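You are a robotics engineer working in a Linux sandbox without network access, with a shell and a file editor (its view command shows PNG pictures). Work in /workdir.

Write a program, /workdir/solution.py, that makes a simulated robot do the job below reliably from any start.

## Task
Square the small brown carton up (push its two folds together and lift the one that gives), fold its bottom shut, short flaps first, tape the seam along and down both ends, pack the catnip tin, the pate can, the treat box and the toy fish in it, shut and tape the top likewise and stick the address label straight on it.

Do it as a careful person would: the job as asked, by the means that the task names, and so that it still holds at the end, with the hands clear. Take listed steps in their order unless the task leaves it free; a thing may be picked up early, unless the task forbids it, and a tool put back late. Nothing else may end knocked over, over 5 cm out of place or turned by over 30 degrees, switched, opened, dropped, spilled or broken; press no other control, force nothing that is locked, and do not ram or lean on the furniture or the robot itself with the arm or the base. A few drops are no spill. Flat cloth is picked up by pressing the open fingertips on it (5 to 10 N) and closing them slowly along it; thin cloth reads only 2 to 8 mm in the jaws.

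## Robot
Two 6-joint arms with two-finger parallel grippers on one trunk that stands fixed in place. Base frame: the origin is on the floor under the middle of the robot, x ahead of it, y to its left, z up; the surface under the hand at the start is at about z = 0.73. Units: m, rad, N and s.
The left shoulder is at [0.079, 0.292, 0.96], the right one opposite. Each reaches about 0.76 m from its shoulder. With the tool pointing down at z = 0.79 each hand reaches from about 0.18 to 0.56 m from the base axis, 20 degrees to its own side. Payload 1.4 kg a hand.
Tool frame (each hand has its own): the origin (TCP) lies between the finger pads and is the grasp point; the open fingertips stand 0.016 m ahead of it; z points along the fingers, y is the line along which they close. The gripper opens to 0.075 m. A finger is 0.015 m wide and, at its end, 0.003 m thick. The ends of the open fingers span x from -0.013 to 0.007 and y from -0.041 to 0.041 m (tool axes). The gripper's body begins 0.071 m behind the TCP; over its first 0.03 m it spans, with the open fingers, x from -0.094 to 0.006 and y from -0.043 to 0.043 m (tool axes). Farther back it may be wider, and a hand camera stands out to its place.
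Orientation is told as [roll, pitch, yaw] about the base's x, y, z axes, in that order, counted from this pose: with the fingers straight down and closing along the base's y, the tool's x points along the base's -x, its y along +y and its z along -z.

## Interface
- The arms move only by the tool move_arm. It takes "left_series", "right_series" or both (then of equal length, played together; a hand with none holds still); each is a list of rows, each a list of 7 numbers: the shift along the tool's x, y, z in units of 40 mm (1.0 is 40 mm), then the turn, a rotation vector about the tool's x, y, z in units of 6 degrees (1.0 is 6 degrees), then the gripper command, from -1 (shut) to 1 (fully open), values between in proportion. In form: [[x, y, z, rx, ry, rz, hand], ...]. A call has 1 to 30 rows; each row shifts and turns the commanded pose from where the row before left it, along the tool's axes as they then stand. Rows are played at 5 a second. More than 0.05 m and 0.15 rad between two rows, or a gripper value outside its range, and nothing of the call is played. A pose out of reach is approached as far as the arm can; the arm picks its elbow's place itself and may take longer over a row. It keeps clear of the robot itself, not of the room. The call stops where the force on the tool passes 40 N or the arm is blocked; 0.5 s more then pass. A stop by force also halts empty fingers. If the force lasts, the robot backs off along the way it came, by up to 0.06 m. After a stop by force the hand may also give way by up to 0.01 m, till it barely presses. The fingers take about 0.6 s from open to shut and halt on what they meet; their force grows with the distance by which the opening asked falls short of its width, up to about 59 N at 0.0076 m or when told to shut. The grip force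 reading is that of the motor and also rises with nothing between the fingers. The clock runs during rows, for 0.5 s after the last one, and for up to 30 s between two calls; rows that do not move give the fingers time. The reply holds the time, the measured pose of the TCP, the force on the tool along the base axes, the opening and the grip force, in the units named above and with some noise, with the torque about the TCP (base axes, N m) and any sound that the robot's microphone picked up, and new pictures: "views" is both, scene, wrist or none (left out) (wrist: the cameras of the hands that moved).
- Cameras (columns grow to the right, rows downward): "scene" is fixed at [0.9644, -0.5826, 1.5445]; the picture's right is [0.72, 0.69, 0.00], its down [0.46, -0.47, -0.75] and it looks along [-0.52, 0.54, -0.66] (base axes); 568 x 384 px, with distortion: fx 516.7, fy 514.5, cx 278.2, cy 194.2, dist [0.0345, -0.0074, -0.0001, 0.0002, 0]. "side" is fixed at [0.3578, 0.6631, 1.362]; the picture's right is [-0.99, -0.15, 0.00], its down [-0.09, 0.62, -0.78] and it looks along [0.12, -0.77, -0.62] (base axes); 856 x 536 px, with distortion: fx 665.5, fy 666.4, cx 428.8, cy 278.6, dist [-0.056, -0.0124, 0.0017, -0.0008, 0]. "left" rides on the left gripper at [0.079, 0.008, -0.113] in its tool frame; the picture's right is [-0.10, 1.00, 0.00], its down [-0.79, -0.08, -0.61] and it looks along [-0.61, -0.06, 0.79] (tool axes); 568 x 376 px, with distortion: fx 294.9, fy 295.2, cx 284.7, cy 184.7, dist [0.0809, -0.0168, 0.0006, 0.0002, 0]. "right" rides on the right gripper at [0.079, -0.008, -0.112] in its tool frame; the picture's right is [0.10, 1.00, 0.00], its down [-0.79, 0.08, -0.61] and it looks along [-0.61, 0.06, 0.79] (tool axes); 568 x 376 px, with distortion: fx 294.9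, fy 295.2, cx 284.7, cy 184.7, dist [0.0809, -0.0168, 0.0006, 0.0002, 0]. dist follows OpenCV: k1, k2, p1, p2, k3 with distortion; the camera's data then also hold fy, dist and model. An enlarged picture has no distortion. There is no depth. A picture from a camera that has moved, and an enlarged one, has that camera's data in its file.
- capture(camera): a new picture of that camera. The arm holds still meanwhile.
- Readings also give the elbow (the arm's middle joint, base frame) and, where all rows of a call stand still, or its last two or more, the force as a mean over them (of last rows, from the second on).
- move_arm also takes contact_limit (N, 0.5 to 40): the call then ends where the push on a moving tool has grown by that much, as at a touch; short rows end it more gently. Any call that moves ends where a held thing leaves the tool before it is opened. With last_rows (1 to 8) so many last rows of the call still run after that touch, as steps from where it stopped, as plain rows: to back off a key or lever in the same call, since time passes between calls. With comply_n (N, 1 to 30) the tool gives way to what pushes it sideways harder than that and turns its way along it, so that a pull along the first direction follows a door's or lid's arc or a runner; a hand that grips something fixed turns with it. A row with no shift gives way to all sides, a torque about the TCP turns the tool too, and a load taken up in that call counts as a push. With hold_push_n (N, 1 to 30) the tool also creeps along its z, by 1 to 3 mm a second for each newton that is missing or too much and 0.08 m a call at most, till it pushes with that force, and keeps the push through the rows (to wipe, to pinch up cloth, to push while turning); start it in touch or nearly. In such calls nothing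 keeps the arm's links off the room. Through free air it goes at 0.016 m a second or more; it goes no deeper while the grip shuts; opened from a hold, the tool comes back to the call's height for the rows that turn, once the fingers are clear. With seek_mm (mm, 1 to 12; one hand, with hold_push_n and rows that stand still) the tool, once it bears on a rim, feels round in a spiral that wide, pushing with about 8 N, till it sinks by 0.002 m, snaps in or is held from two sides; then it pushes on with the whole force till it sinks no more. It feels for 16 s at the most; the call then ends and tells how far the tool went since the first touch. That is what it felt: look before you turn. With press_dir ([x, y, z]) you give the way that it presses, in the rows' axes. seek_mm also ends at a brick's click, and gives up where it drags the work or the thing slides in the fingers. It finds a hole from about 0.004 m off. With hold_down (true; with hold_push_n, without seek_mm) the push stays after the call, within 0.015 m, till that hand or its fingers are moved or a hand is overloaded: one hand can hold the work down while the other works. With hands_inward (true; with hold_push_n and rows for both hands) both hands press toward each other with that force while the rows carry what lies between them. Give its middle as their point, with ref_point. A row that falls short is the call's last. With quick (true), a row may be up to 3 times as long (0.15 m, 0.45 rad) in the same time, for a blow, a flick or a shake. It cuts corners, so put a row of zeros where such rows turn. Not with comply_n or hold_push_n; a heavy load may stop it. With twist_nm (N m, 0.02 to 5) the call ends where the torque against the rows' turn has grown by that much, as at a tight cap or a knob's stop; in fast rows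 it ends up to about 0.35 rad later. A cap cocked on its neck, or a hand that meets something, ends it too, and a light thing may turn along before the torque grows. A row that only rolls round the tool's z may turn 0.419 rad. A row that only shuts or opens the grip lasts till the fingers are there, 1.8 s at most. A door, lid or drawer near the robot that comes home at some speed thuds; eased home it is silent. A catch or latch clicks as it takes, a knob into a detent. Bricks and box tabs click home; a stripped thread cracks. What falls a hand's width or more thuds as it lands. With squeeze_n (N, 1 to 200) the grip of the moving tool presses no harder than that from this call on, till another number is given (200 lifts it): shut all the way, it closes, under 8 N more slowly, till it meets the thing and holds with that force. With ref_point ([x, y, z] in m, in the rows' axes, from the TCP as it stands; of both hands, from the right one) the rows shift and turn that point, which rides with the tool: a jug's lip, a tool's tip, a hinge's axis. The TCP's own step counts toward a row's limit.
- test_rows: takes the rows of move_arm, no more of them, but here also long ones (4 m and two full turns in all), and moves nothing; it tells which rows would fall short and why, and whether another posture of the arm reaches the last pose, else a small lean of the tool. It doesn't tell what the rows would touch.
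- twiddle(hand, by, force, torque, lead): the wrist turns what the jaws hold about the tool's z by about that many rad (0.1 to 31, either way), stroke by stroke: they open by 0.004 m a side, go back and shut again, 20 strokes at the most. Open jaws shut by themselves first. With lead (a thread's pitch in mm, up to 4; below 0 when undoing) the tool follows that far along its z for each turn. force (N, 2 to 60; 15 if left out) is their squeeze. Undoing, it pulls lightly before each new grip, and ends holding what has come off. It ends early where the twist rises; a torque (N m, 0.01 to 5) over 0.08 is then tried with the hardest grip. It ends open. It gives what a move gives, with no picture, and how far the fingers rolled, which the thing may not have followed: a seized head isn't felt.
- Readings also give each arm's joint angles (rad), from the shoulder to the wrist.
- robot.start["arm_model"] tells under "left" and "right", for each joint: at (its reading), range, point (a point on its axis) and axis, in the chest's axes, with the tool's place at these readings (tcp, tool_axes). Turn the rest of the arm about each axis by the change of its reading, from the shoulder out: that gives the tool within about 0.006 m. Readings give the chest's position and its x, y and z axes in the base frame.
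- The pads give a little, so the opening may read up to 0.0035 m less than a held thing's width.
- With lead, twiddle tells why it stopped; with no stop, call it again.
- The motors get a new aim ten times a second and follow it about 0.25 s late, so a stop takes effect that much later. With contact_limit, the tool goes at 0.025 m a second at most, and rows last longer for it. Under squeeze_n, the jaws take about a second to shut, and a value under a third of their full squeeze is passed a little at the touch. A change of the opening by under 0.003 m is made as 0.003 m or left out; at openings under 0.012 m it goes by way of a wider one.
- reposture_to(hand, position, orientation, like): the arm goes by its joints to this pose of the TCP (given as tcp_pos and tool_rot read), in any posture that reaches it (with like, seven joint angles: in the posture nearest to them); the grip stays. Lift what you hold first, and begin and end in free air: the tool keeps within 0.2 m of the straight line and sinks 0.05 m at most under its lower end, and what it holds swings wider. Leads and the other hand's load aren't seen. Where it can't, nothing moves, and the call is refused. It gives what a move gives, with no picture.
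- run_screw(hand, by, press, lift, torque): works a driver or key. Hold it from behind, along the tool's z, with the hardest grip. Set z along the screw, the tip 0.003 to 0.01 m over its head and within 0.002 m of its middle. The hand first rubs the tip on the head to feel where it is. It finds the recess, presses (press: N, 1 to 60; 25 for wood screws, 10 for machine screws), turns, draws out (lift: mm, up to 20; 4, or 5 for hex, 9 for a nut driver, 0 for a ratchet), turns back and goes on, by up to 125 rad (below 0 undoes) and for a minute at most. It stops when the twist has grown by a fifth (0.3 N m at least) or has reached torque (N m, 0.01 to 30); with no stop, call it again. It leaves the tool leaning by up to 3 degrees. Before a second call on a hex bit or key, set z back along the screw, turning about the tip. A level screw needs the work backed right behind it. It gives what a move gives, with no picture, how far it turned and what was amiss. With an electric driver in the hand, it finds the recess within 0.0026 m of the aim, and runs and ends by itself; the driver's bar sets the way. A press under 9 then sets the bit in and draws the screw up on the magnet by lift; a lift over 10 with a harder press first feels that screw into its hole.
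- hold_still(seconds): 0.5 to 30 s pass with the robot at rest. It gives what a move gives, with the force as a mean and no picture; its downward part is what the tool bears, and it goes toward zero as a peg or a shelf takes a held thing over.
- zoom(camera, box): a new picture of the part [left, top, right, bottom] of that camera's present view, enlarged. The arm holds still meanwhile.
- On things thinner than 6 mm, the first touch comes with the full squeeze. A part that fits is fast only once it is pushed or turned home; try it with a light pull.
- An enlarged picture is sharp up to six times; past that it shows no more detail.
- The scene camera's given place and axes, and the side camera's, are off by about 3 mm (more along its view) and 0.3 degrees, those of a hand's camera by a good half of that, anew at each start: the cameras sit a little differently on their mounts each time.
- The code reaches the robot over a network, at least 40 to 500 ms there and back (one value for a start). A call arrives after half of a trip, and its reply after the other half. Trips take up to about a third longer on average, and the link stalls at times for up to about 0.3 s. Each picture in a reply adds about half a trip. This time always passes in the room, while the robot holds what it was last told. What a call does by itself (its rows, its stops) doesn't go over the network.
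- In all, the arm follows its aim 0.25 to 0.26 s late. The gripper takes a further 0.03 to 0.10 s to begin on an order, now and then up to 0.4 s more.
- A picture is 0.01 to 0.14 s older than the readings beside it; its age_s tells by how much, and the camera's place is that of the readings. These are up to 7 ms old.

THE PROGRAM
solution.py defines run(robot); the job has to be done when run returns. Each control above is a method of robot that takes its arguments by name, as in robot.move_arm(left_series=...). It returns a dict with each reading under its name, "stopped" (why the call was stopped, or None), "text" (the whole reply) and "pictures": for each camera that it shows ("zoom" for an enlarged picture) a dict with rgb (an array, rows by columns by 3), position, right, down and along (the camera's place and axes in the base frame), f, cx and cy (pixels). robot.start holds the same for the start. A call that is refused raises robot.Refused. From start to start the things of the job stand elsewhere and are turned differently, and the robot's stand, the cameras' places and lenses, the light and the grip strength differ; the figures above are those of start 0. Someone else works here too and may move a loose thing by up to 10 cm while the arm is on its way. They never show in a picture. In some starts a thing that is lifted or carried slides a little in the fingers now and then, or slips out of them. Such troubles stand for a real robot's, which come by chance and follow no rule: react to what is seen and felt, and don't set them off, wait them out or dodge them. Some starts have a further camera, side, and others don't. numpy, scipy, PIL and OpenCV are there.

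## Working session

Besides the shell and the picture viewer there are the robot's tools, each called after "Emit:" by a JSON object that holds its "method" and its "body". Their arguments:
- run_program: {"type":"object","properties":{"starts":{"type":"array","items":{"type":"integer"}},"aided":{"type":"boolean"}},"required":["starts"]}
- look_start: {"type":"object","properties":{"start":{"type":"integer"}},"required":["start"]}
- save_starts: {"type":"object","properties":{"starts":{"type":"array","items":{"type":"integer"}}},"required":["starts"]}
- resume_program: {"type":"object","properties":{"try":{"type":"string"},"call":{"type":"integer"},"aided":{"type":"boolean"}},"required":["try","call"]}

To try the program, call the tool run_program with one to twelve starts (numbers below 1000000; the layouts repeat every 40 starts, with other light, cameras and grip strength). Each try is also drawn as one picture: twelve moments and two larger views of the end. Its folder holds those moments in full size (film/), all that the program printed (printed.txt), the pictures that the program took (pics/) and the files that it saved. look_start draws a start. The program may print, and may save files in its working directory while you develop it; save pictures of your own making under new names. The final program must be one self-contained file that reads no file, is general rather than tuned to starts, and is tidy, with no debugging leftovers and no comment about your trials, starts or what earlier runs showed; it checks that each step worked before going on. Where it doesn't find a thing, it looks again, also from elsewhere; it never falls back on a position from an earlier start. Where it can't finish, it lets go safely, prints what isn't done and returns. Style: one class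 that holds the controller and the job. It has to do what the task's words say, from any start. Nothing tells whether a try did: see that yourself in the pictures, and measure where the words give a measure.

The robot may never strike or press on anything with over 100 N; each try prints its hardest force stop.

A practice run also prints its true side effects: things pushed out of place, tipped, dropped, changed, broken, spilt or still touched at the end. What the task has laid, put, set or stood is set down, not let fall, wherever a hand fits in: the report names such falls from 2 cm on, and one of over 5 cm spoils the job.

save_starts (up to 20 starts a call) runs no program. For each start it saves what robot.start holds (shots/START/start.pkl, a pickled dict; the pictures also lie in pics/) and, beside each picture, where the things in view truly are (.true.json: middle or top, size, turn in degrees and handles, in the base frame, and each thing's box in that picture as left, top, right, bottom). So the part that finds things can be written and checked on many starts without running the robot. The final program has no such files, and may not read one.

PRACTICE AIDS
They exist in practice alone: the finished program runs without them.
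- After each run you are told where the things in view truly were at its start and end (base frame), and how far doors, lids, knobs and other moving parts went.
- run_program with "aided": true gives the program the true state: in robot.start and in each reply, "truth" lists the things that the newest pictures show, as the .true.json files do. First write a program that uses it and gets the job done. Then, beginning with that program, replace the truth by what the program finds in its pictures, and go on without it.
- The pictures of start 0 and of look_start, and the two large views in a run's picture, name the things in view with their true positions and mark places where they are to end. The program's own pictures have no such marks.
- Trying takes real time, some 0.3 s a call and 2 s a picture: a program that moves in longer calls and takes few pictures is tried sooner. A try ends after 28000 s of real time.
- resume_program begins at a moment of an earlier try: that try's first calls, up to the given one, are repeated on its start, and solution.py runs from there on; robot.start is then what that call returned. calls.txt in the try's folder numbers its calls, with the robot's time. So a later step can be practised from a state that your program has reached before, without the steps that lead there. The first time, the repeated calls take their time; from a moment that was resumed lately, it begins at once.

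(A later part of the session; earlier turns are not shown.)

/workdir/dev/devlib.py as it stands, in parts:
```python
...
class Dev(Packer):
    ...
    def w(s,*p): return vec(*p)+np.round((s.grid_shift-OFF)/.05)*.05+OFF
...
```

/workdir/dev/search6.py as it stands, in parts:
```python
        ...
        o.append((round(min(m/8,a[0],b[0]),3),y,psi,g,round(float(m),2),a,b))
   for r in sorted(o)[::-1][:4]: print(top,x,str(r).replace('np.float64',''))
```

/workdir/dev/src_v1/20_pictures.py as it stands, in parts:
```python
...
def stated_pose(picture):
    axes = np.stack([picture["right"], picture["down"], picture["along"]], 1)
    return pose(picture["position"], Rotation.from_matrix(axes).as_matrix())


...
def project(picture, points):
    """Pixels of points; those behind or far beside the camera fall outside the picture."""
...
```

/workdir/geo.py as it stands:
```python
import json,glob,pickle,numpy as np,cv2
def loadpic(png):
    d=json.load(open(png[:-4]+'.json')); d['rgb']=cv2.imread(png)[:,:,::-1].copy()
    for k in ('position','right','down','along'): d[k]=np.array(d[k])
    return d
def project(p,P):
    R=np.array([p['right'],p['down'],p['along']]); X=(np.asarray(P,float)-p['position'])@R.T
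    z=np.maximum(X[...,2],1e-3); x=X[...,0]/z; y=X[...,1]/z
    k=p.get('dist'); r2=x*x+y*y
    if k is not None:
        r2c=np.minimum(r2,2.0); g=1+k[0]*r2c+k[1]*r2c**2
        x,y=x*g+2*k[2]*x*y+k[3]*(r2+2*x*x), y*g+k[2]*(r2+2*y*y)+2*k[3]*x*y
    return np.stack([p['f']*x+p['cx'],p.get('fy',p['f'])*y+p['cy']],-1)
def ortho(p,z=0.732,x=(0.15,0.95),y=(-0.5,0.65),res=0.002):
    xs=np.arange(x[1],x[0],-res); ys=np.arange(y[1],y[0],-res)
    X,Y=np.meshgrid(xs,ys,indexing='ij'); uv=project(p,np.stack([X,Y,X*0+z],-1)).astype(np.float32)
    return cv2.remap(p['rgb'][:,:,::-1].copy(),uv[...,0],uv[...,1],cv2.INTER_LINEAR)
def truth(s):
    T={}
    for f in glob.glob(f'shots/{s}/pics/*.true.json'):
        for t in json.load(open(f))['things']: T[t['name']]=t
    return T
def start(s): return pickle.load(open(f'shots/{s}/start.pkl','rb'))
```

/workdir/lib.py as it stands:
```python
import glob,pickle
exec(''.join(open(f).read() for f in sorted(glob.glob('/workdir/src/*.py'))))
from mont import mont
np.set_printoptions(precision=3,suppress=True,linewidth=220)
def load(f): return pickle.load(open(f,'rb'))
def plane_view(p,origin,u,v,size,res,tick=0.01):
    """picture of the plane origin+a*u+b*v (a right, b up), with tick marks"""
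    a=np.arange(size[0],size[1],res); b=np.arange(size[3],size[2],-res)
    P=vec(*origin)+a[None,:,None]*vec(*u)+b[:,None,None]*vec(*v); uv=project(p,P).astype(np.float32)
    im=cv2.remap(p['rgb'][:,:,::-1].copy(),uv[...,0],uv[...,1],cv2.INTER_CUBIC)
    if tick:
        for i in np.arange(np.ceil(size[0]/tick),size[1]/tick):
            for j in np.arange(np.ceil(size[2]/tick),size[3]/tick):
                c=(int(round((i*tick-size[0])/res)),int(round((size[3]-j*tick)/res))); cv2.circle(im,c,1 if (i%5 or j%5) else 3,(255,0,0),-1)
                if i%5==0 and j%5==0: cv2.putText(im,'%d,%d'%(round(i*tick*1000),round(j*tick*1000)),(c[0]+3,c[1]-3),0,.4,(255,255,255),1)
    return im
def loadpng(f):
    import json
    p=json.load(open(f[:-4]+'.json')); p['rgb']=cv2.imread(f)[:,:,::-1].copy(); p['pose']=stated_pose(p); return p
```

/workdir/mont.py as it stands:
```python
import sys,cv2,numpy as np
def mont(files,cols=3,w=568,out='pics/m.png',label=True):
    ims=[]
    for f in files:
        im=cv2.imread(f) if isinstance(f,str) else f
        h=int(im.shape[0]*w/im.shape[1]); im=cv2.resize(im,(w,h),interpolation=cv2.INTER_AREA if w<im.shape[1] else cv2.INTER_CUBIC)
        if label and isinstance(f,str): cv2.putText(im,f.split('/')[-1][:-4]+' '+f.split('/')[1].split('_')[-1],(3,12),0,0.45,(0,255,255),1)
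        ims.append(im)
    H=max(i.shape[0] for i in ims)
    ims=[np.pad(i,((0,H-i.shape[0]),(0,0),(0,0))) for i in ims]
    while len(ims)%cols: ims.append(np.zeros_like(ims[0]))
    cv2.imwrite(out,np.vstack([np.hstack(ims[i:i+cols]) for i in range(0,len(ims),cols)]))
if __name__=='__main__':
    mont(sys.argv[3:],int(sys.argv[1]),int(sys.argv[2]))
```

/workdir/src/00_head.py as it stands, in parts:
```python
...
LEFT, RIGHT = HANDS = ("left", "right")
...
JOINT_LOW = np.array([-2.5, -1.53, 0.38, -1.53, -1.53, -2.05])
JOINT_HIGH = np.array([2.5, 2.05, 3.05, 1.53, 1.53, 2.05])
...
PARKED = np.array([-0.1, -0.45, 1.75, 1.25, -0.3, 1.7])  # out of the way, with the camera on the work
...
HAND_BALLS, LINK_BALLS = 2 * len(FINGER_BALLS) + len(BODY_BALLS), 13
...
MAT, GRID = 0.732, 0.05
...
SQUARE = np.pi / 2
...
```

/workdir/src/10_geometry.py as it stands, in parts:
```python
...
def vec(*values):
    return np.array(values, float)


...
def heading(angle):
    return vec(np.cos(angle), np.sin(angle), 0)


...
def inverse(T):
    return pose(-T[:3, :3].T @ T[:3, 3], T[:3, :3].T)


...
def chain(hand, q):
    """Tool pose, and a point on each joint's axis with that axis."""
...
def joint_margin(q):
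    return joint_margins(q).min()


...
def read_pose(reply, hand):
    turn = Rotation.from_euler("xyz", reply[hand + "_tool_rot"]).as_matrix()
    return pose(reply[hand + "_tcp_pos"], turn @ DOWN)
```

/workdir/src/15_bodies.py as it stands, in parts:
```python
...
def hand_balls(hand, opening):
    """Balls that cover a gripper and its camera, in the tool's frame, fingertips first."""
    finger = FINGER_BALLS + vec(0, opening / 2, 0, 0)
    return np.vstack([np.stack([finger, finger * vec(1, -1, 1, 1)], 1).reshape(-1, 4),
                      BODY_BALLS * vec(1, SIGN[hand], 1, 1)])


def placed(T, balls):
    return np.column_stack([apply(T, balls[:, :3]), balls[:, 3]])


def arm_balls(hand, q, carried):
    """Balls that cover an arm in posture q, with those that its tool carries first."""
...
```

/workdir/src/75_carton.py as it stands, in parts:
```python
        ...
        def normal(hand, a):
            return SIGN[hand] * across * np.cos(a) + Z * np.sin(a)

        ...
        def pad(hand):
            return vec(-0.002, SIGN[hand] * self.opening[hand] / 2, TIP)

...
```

View /workdir/pics/m.png

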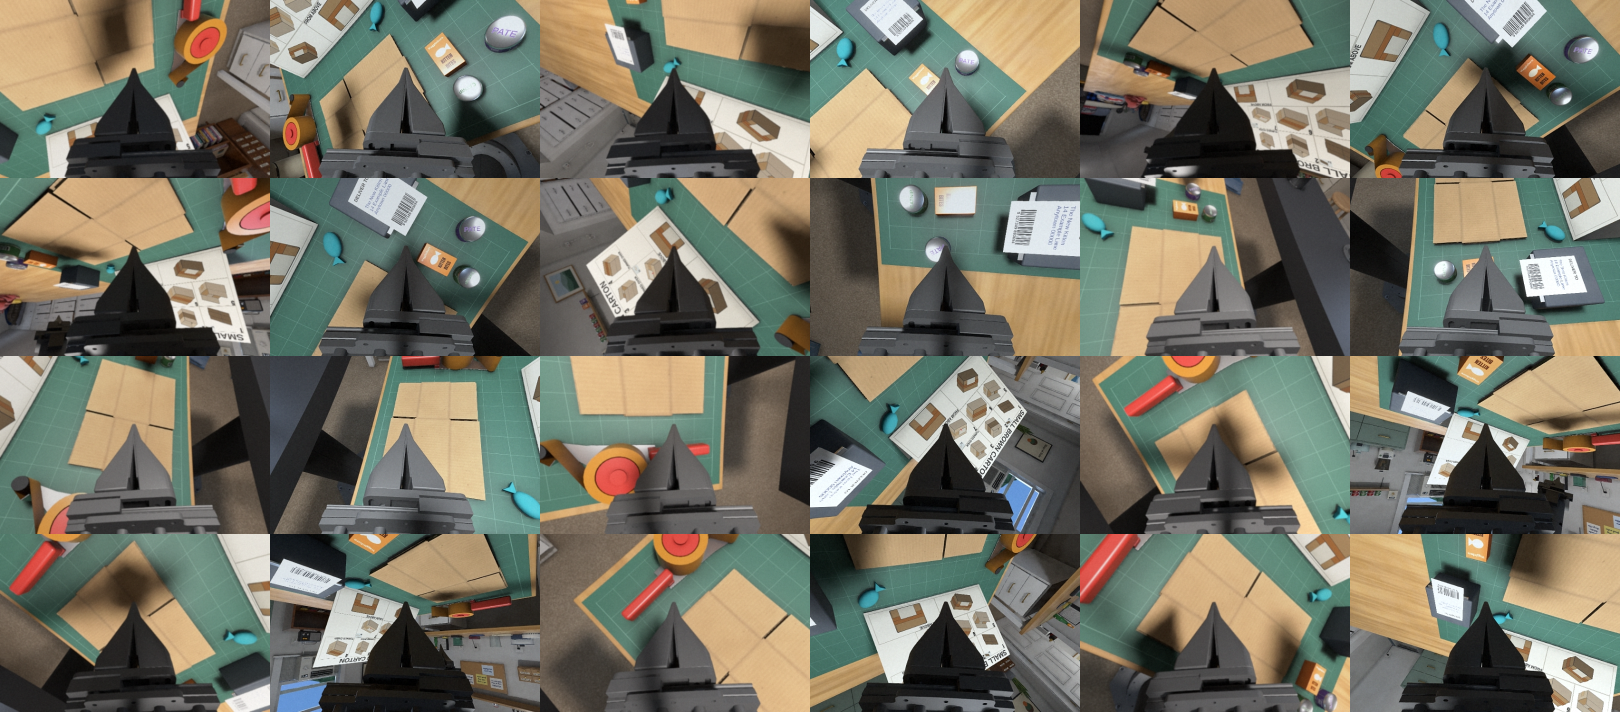

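```bash
cd /workdir && cd runs/059_start40/pics && F=""; for n in 221 242 301 332 394 412 426 471 482; do F="$F runs/059_start40/pics/${n}_left.png"; done; cd /workdir; python3 mont.py 4 420 $F runs/059_start40/pics/343_left.png runs/059_start40/pics/244_left.png runs/059_start40/pics/473_right.png
```

```text
(no output)
```

View /workdir/pics/m.png

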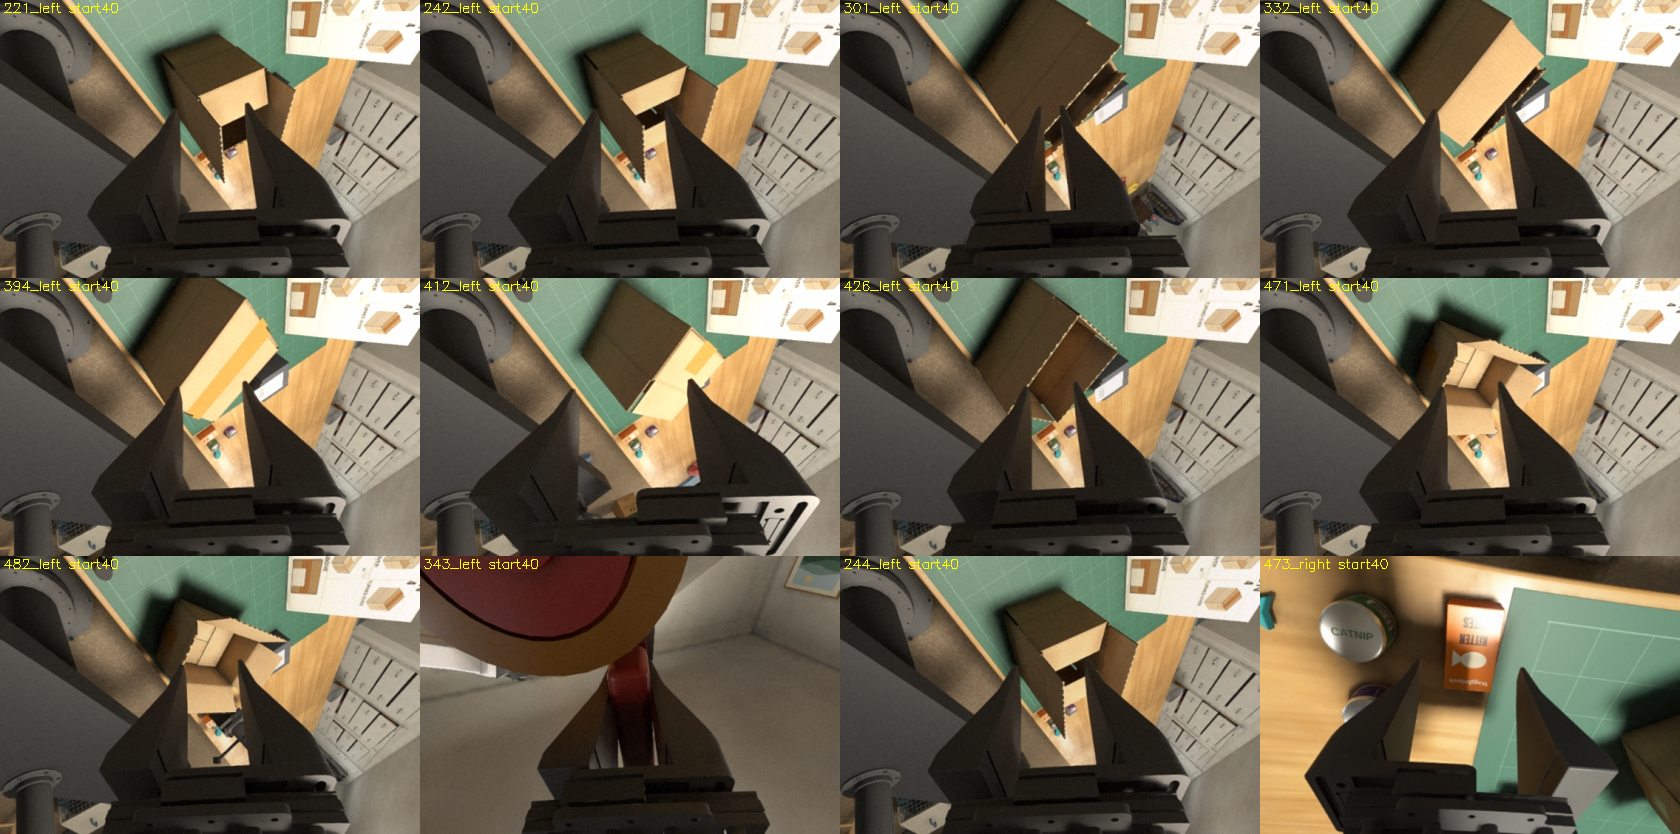

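```bash
cd /workdir && cat > /tmp/mask.py <<'EOF'
from lib import *
def hidden(picture, groups):
    mask=np.zeros(picture['rgb'].shape[:2],np.uint8)
    ring=np.array([heading(a) for a in np.arange(8)*np.pi/4])@picture['pose'][:3,:3].T
    for balls in groups:
        pts=(balls[:,None,:3]+balls[:,None,3:]*ring).reshape(-1,3)
        pts=pts[(pts-picture['pose'][:3,3])@picture['pose'][:3,2]>0.01]
        if len(pts): cv2.fillConvexPoly(mask,cv2.convexHull(project(picture,pts).astype(np.int32)),1)
    return mask
def own(hand,o):
    b=hand_balls(hand,o); return [b[:18:2],b[1:18:2],b[18:29]]
if __name__=='__main__':
    import geo
    ims=[]
    for n in (0,5,26):
      st=geo.start(n)
      for h in HANDS[:1+(n==0)]:
        p=dict(st['pictures'][h]); p['pose']=stated_pose(p); T=read_pose(st,h)
        m=hidden(p,[placed(T,g) for g in own(h,.075)]); im=p['rgb'][:,:,::-1].copy(); im[cv2.Canny(m*255,50,100)>0]=(0,0,255); ims.append(im)
    ck=load('runs/009_start0/ck_cal.pkl')
    for p in load('runs/009_start0/p_survey.pkl')[12:14]:
        h=p['camera']; T=p['pose']@inverse(ck['mount'][h])
        m=hidden(p,[placed(T,g) for g in own(h,0)]); im=p['rgb'][:,:,::-1].copy(); im[cv2.Canny(m*255,50,100)>0]=(0,0,255); ims.append(im)
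    mont(ims,3,420)
    print([(round(geo.start(n)['pictures']['left']['f']),geo.start(n)['pictures']['left']['rgb'].shape[:2]) for n in range(40)])
EOF
PYTHONPATH=. python3 /tmp/mask.py
```

```text
Traceback (most recent call last):
  File "/tmp/mask.py", line 1, in <module>
    from lib import *
  File "/workdir/lib.py", line 2, in <module>
    exec(''.join(open(f).read() for f in sorted(glob.glob('/workdir/src/*.py'))))
    ~~~~^^^^^^^^^^^^^^^^^^^^^^^^^^^^^^^^^^^^^^^^^^^^^^^^^^^^^^^^^^^^^^^^^^^^^^^^^
  File "<string>", line 10, in <module>
ModuleNotFoundError: No module named 'cv2'
```

View /workdir/pics/m.png

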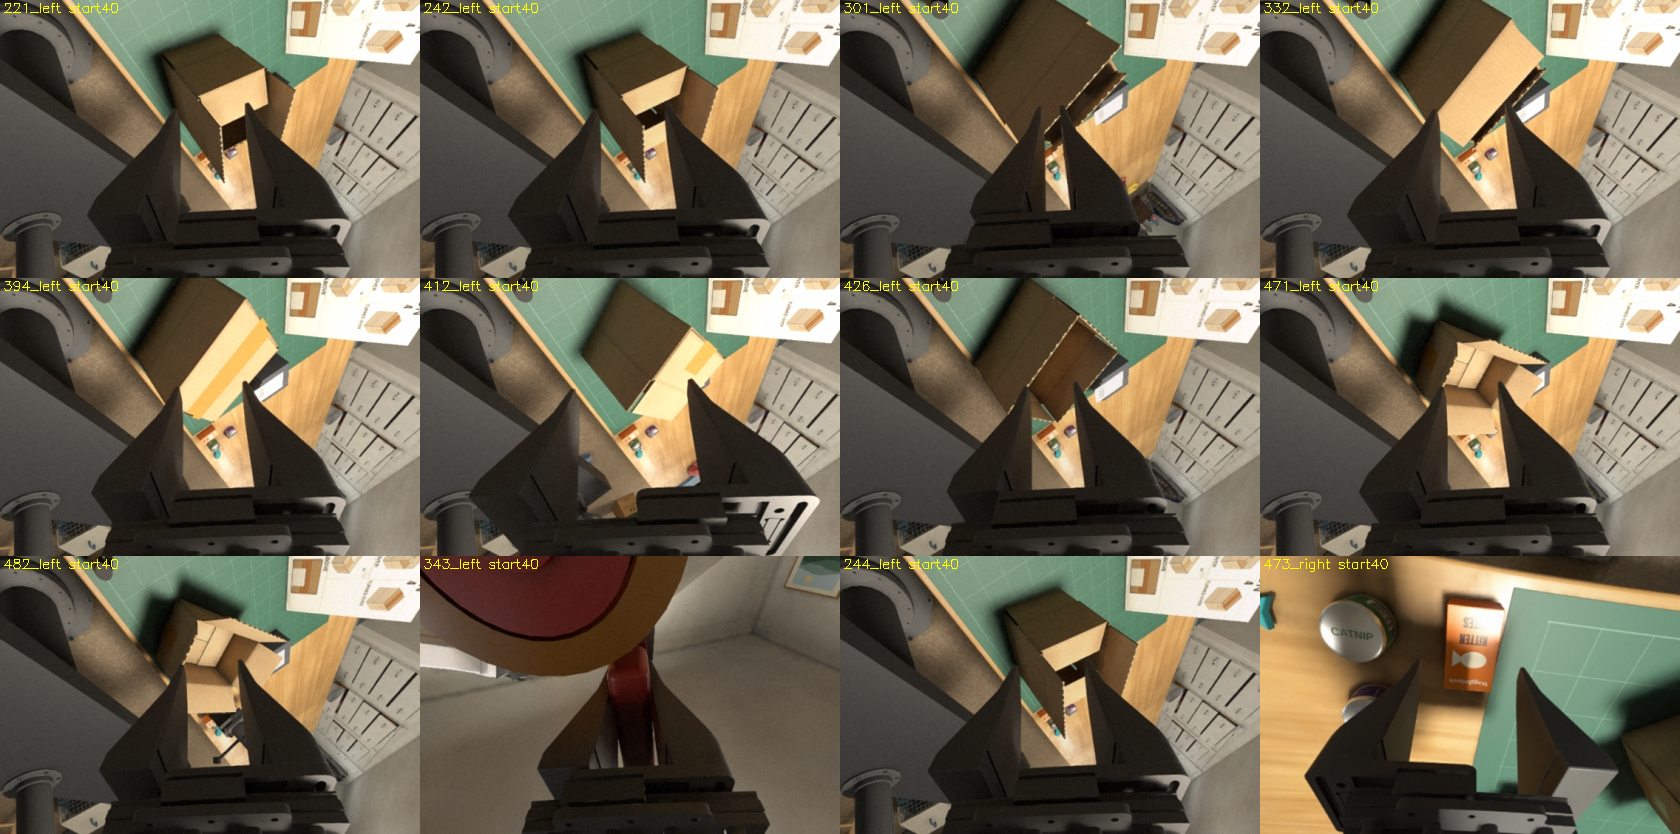

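```bash
cd /workdir && mkdir -p w && cp /tmp/mask.py w/mask.py && cat > r <<'EOF'
#!/bin/sh
cd /workdir; PYTHONPATH=/workdir:$PYTHONPATH exec python3 "$@"
EOF
chmod +x r; ./r w/mask.py
```

```text
[(295, (376, 568)), (295, (376, 568)), (295, (376, 568)), (295, (376, 568)), (295, (376, 568)), (295, (376, 568)), (295, (376, 568)), (295, (376, 568)), (295, (376, 568)), (295, (376, 568)), (295, (376, 568)), (295, (376, 568)), (295, (376, 568)), (295, (376, 568)), (295, (376, 568)), (295, (376, 568)), (295, (376, 568)), (295, (376, 568)), (295, (376, 568)), (295, (376, 568)), (295, (376, 568)), (295, (376, 568)), (295, (376, 568)), (295, (376, 568)), (295, (376, 568)), (295, (376, 568)), (295, (376, 568)), (295, (376, 568)), (295, (376, 568)), (295, (376, 568)), (295, (376, 568)), (295, (376, 568)), (295, (376, 568)), (295, (376, 568)), (295, (376, 568)), (295, (376, 568)), (295, (376, 568)), (295, (376, 568)), (295, (376, 568)), (295, (376, 568))]
```

View /workdir/pics/m.png

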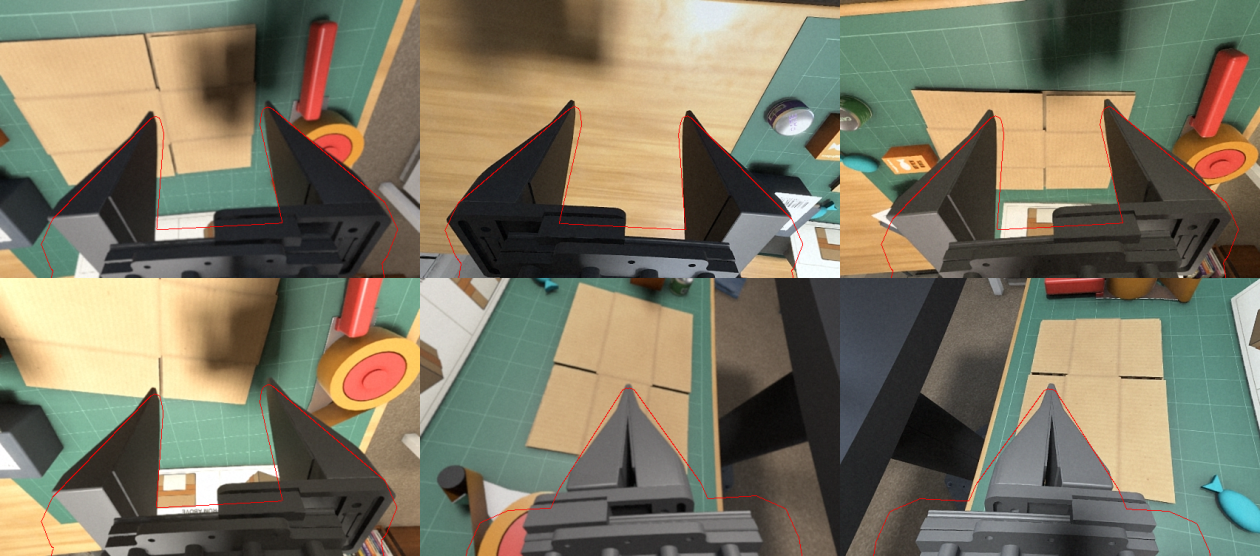

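```bash
cd /workdir && cat > w/lookpose.py <<'EOF'
from w.mask import *
import geo
st=geo.start(0); h=LEFT; p=dict(st['pictures'][h]); mount=inverse(read_pose(st,h))@stated_pose(p); p['pose']=mount
m=cv2.dilate(hidden(p,own(h,0)),np.ones((17,17))); m[275:,90:-90]=1
free=cv2.distanceTransform(np.pad(1-m,1),cv2.DIST_L2,3)[1:-1,1:-1]
rng=np.random.default_rng(0)
V=np.vstack([rng.uniform((.27,-.14,.732),(.62,.17,.99),(300,3)),rng.uniform((.25,-.22,.732),(.66,.26,.74),(150,3))])
def rate(q,ymin,ze):
    T=chain(h,q)[0]; p['pose']=T@mount; uv=project(p,V).round().astype(int); ok=(uv>=0).all(1)&(uv<(568,376)).all(1)
    cov=np.where(ok,np.minimum(free[uv[:,1].clip(0,375),uv[:,0].clip(0,567)]/15,1),0).mean()
    b=arm_balls(h,q,hand_balls(h,0)); e=p['pose'][:3,3]; d=e-vec(.43,0,.85); elev=np.arcsin(d[2]/np.linalg.norm(d))
    ins=(b[:,1]-b[:,3]).min(); low=(b[:HAND_BALLS,2]-b[:HAND_BALLS,3]).min()
    return cov+ze*elev-10*max(0,ymin-ins)-5*max(0,.2-joint_margin(q))-10*max(0,1.03-low),cov,np.degrees(elev),e,ins,low
print('now',rate(PARKED,.2,0))
for ymin,ze in ((.22,.3),(.16,.3),(.16,.6),(.08,.5),(0,.5)):
    Q=rng.uniform(JOINT_LOW*[.4,1,1,1,1,1],JOINT_HIGH*[.4,1,1,1,1,1],(4000,6)); S=[rate(q,ymin,ze)[0] for q in Q]; out=[]
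    for q in Q[np.argsort(S)[-5:]]:
        s=rate(q,ymin,ze)[0]
        for i in range(1200):
            c=q+rng.normal(0,.2*(1-i/1250),6)*(rng.random(6)<.6); t=rate(c,ymin,ze)[0]
            if t>s: q,s=c,t
        out.append((s,q))
    for s,q in sorted(out,key=lambda a:-a[0])[:2]: print(ymin,ze,q.round(2),[np.round(x,2) for x in rate(q,ymin,ze)])
EOF
./r w/lookpose.py | sed 's/np.float64//g;s/array//g'
```

```text
now ((0.7233519152043941), np.float32(0.78608805), (41.46897113186513), ([0.303, 0.377, 1.201]), (0.19372638657926206), (1.1063185253633148))
0.22 0.3 [ 0.32 -0.21  1.32  1.33 -0.89 -1.84] [(1.27), np.float32(0.94), (61.45), ([0.27, 0.25, 1.39]), (0.22), (1.22)]
0.22 0.3 [ 0.09 -0.43  1.2   1.33 -0.41  1.83] [(1.23), np.float32(0.97), (49.65), ([0.25, 0.4 , 1.37]), (0.22), (1.29)]
0.16 0.3 [ 0.31 -0.43  1.43  1.32 -0.91 -1.77] [(1.26), np.float32(0.95), (59.07), ([0.2 , 0.22, 1.39]), (0.2), (1.23)]
0.16 0.3 [ 0.18 -0.64  1.54  1.28 -0.78 -1.85] [(1.26), np.float32(0.96), (56.31), ([0.13, 0.19, 1.38]), (0.17), (1.23)]
0.16 0.6 [ 0.04 -0.1   1.14  1.32 -0.7  -1.85] [(1.63), np.float32(0.94), (66.58), ([0.28, 0.18, 1.39]), (0.16), (1.24)]
0.16 0.6 [ 0.05 -0.21  1.2   1.32 -0.71 -1.85] [(1.63), np.float32(0.95), (64.74), ([0.25, 0.18, 1.4 ]), (0.16), (1.24)]
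0.08 0.5 [-0.14  0.02  1.03  1.33 -0.6  -1.84] [(1.53), np.float32(0.92), (70.46), ([0.3 , 0.13, 1.38]), (0.11), (1.23)]
0.08 0.5 [-0.11 -0.14  1.12  1.32 -0.59 -1.85] [(1.53), np.float32(0.94), (66.91), ([0.25, 0.15, 1.39]), (0.13), (1.25)]
0 0.5 [-0.24  0.03  0.99  1.33 -0.52 -1.85] [(1.54), np.float32(0.91), (71.35), ([0.29, 0.11, 1.38]), (0.09), (1.24)]
0 0.5 [-0.14 -0.09  1.08  1.32 -0.57 -1.85] [(1.53), np.float32(0.93), (68.18), ([0.26, 0.14, 1.39]), (0.12), (1.25)]
```

```bash
cd /workdir && cat > w/sign.py <<'EOF'
from lib import *
import geo
ims=[]
for n in range(0,40,2):
    st=geo.start(n); p=dict(st['pictures']['scene']); p['pose']=stated_pose(p)
    im=plane_view(p,(0,0,MAT),-Y,X,(-.65,.55,.1,1.1),.0045,0); cv2.putText(im,str(n),(3,14),0,.5,(0,0,255),1); ims.append(im)
mont(ims,5,267)
EOF
./r w/sign.py
```

```text
(no output)
```

View /workdir/pics/m.png

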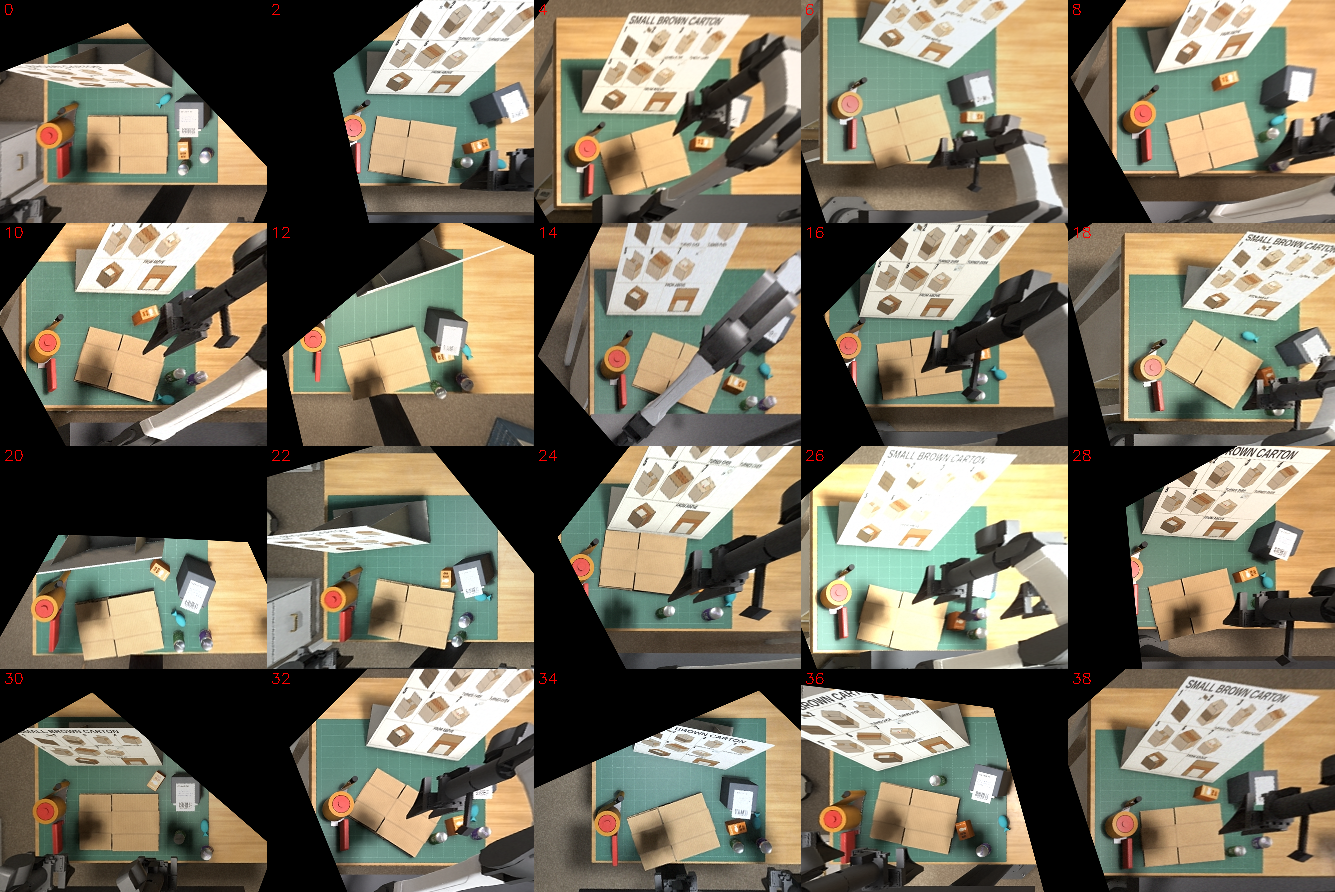

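```bash
cd /workdir
cat > w/meas.py <<'EOF'
from lib import *
P=load('runs/009_start0/p_survey.pkl'); ck=load('runs/009_start0/ck_cal.pkl'); print(ck['grid_shift'])
o=vec(-.006,-.0045,0); ims=[]
for i in (14,20): ims.append(plane_view(P[i],vec(.396,.323,.79)+o,heading(.035),heading(.035+SQUARE),(-.08,.27,-.08,.1),.0006))
for i in (9,7): ims.append(plane_view(P[i],vec(.59,-.24,.807)+o,X,Y,(-.2,.15,-.09,.09),.0006))
for i in (5,7): ims.append(plane_view(P[i],vec(.657,-.101,.743)+o,heading(-.803),heading(-.803+SQUARE),(-.0875,.0875,-.045,.045),.0003))
mont(ims,2,583)
EOF
./r w/meas.py
```

```text
[-0.007  0.     0.   ]
```

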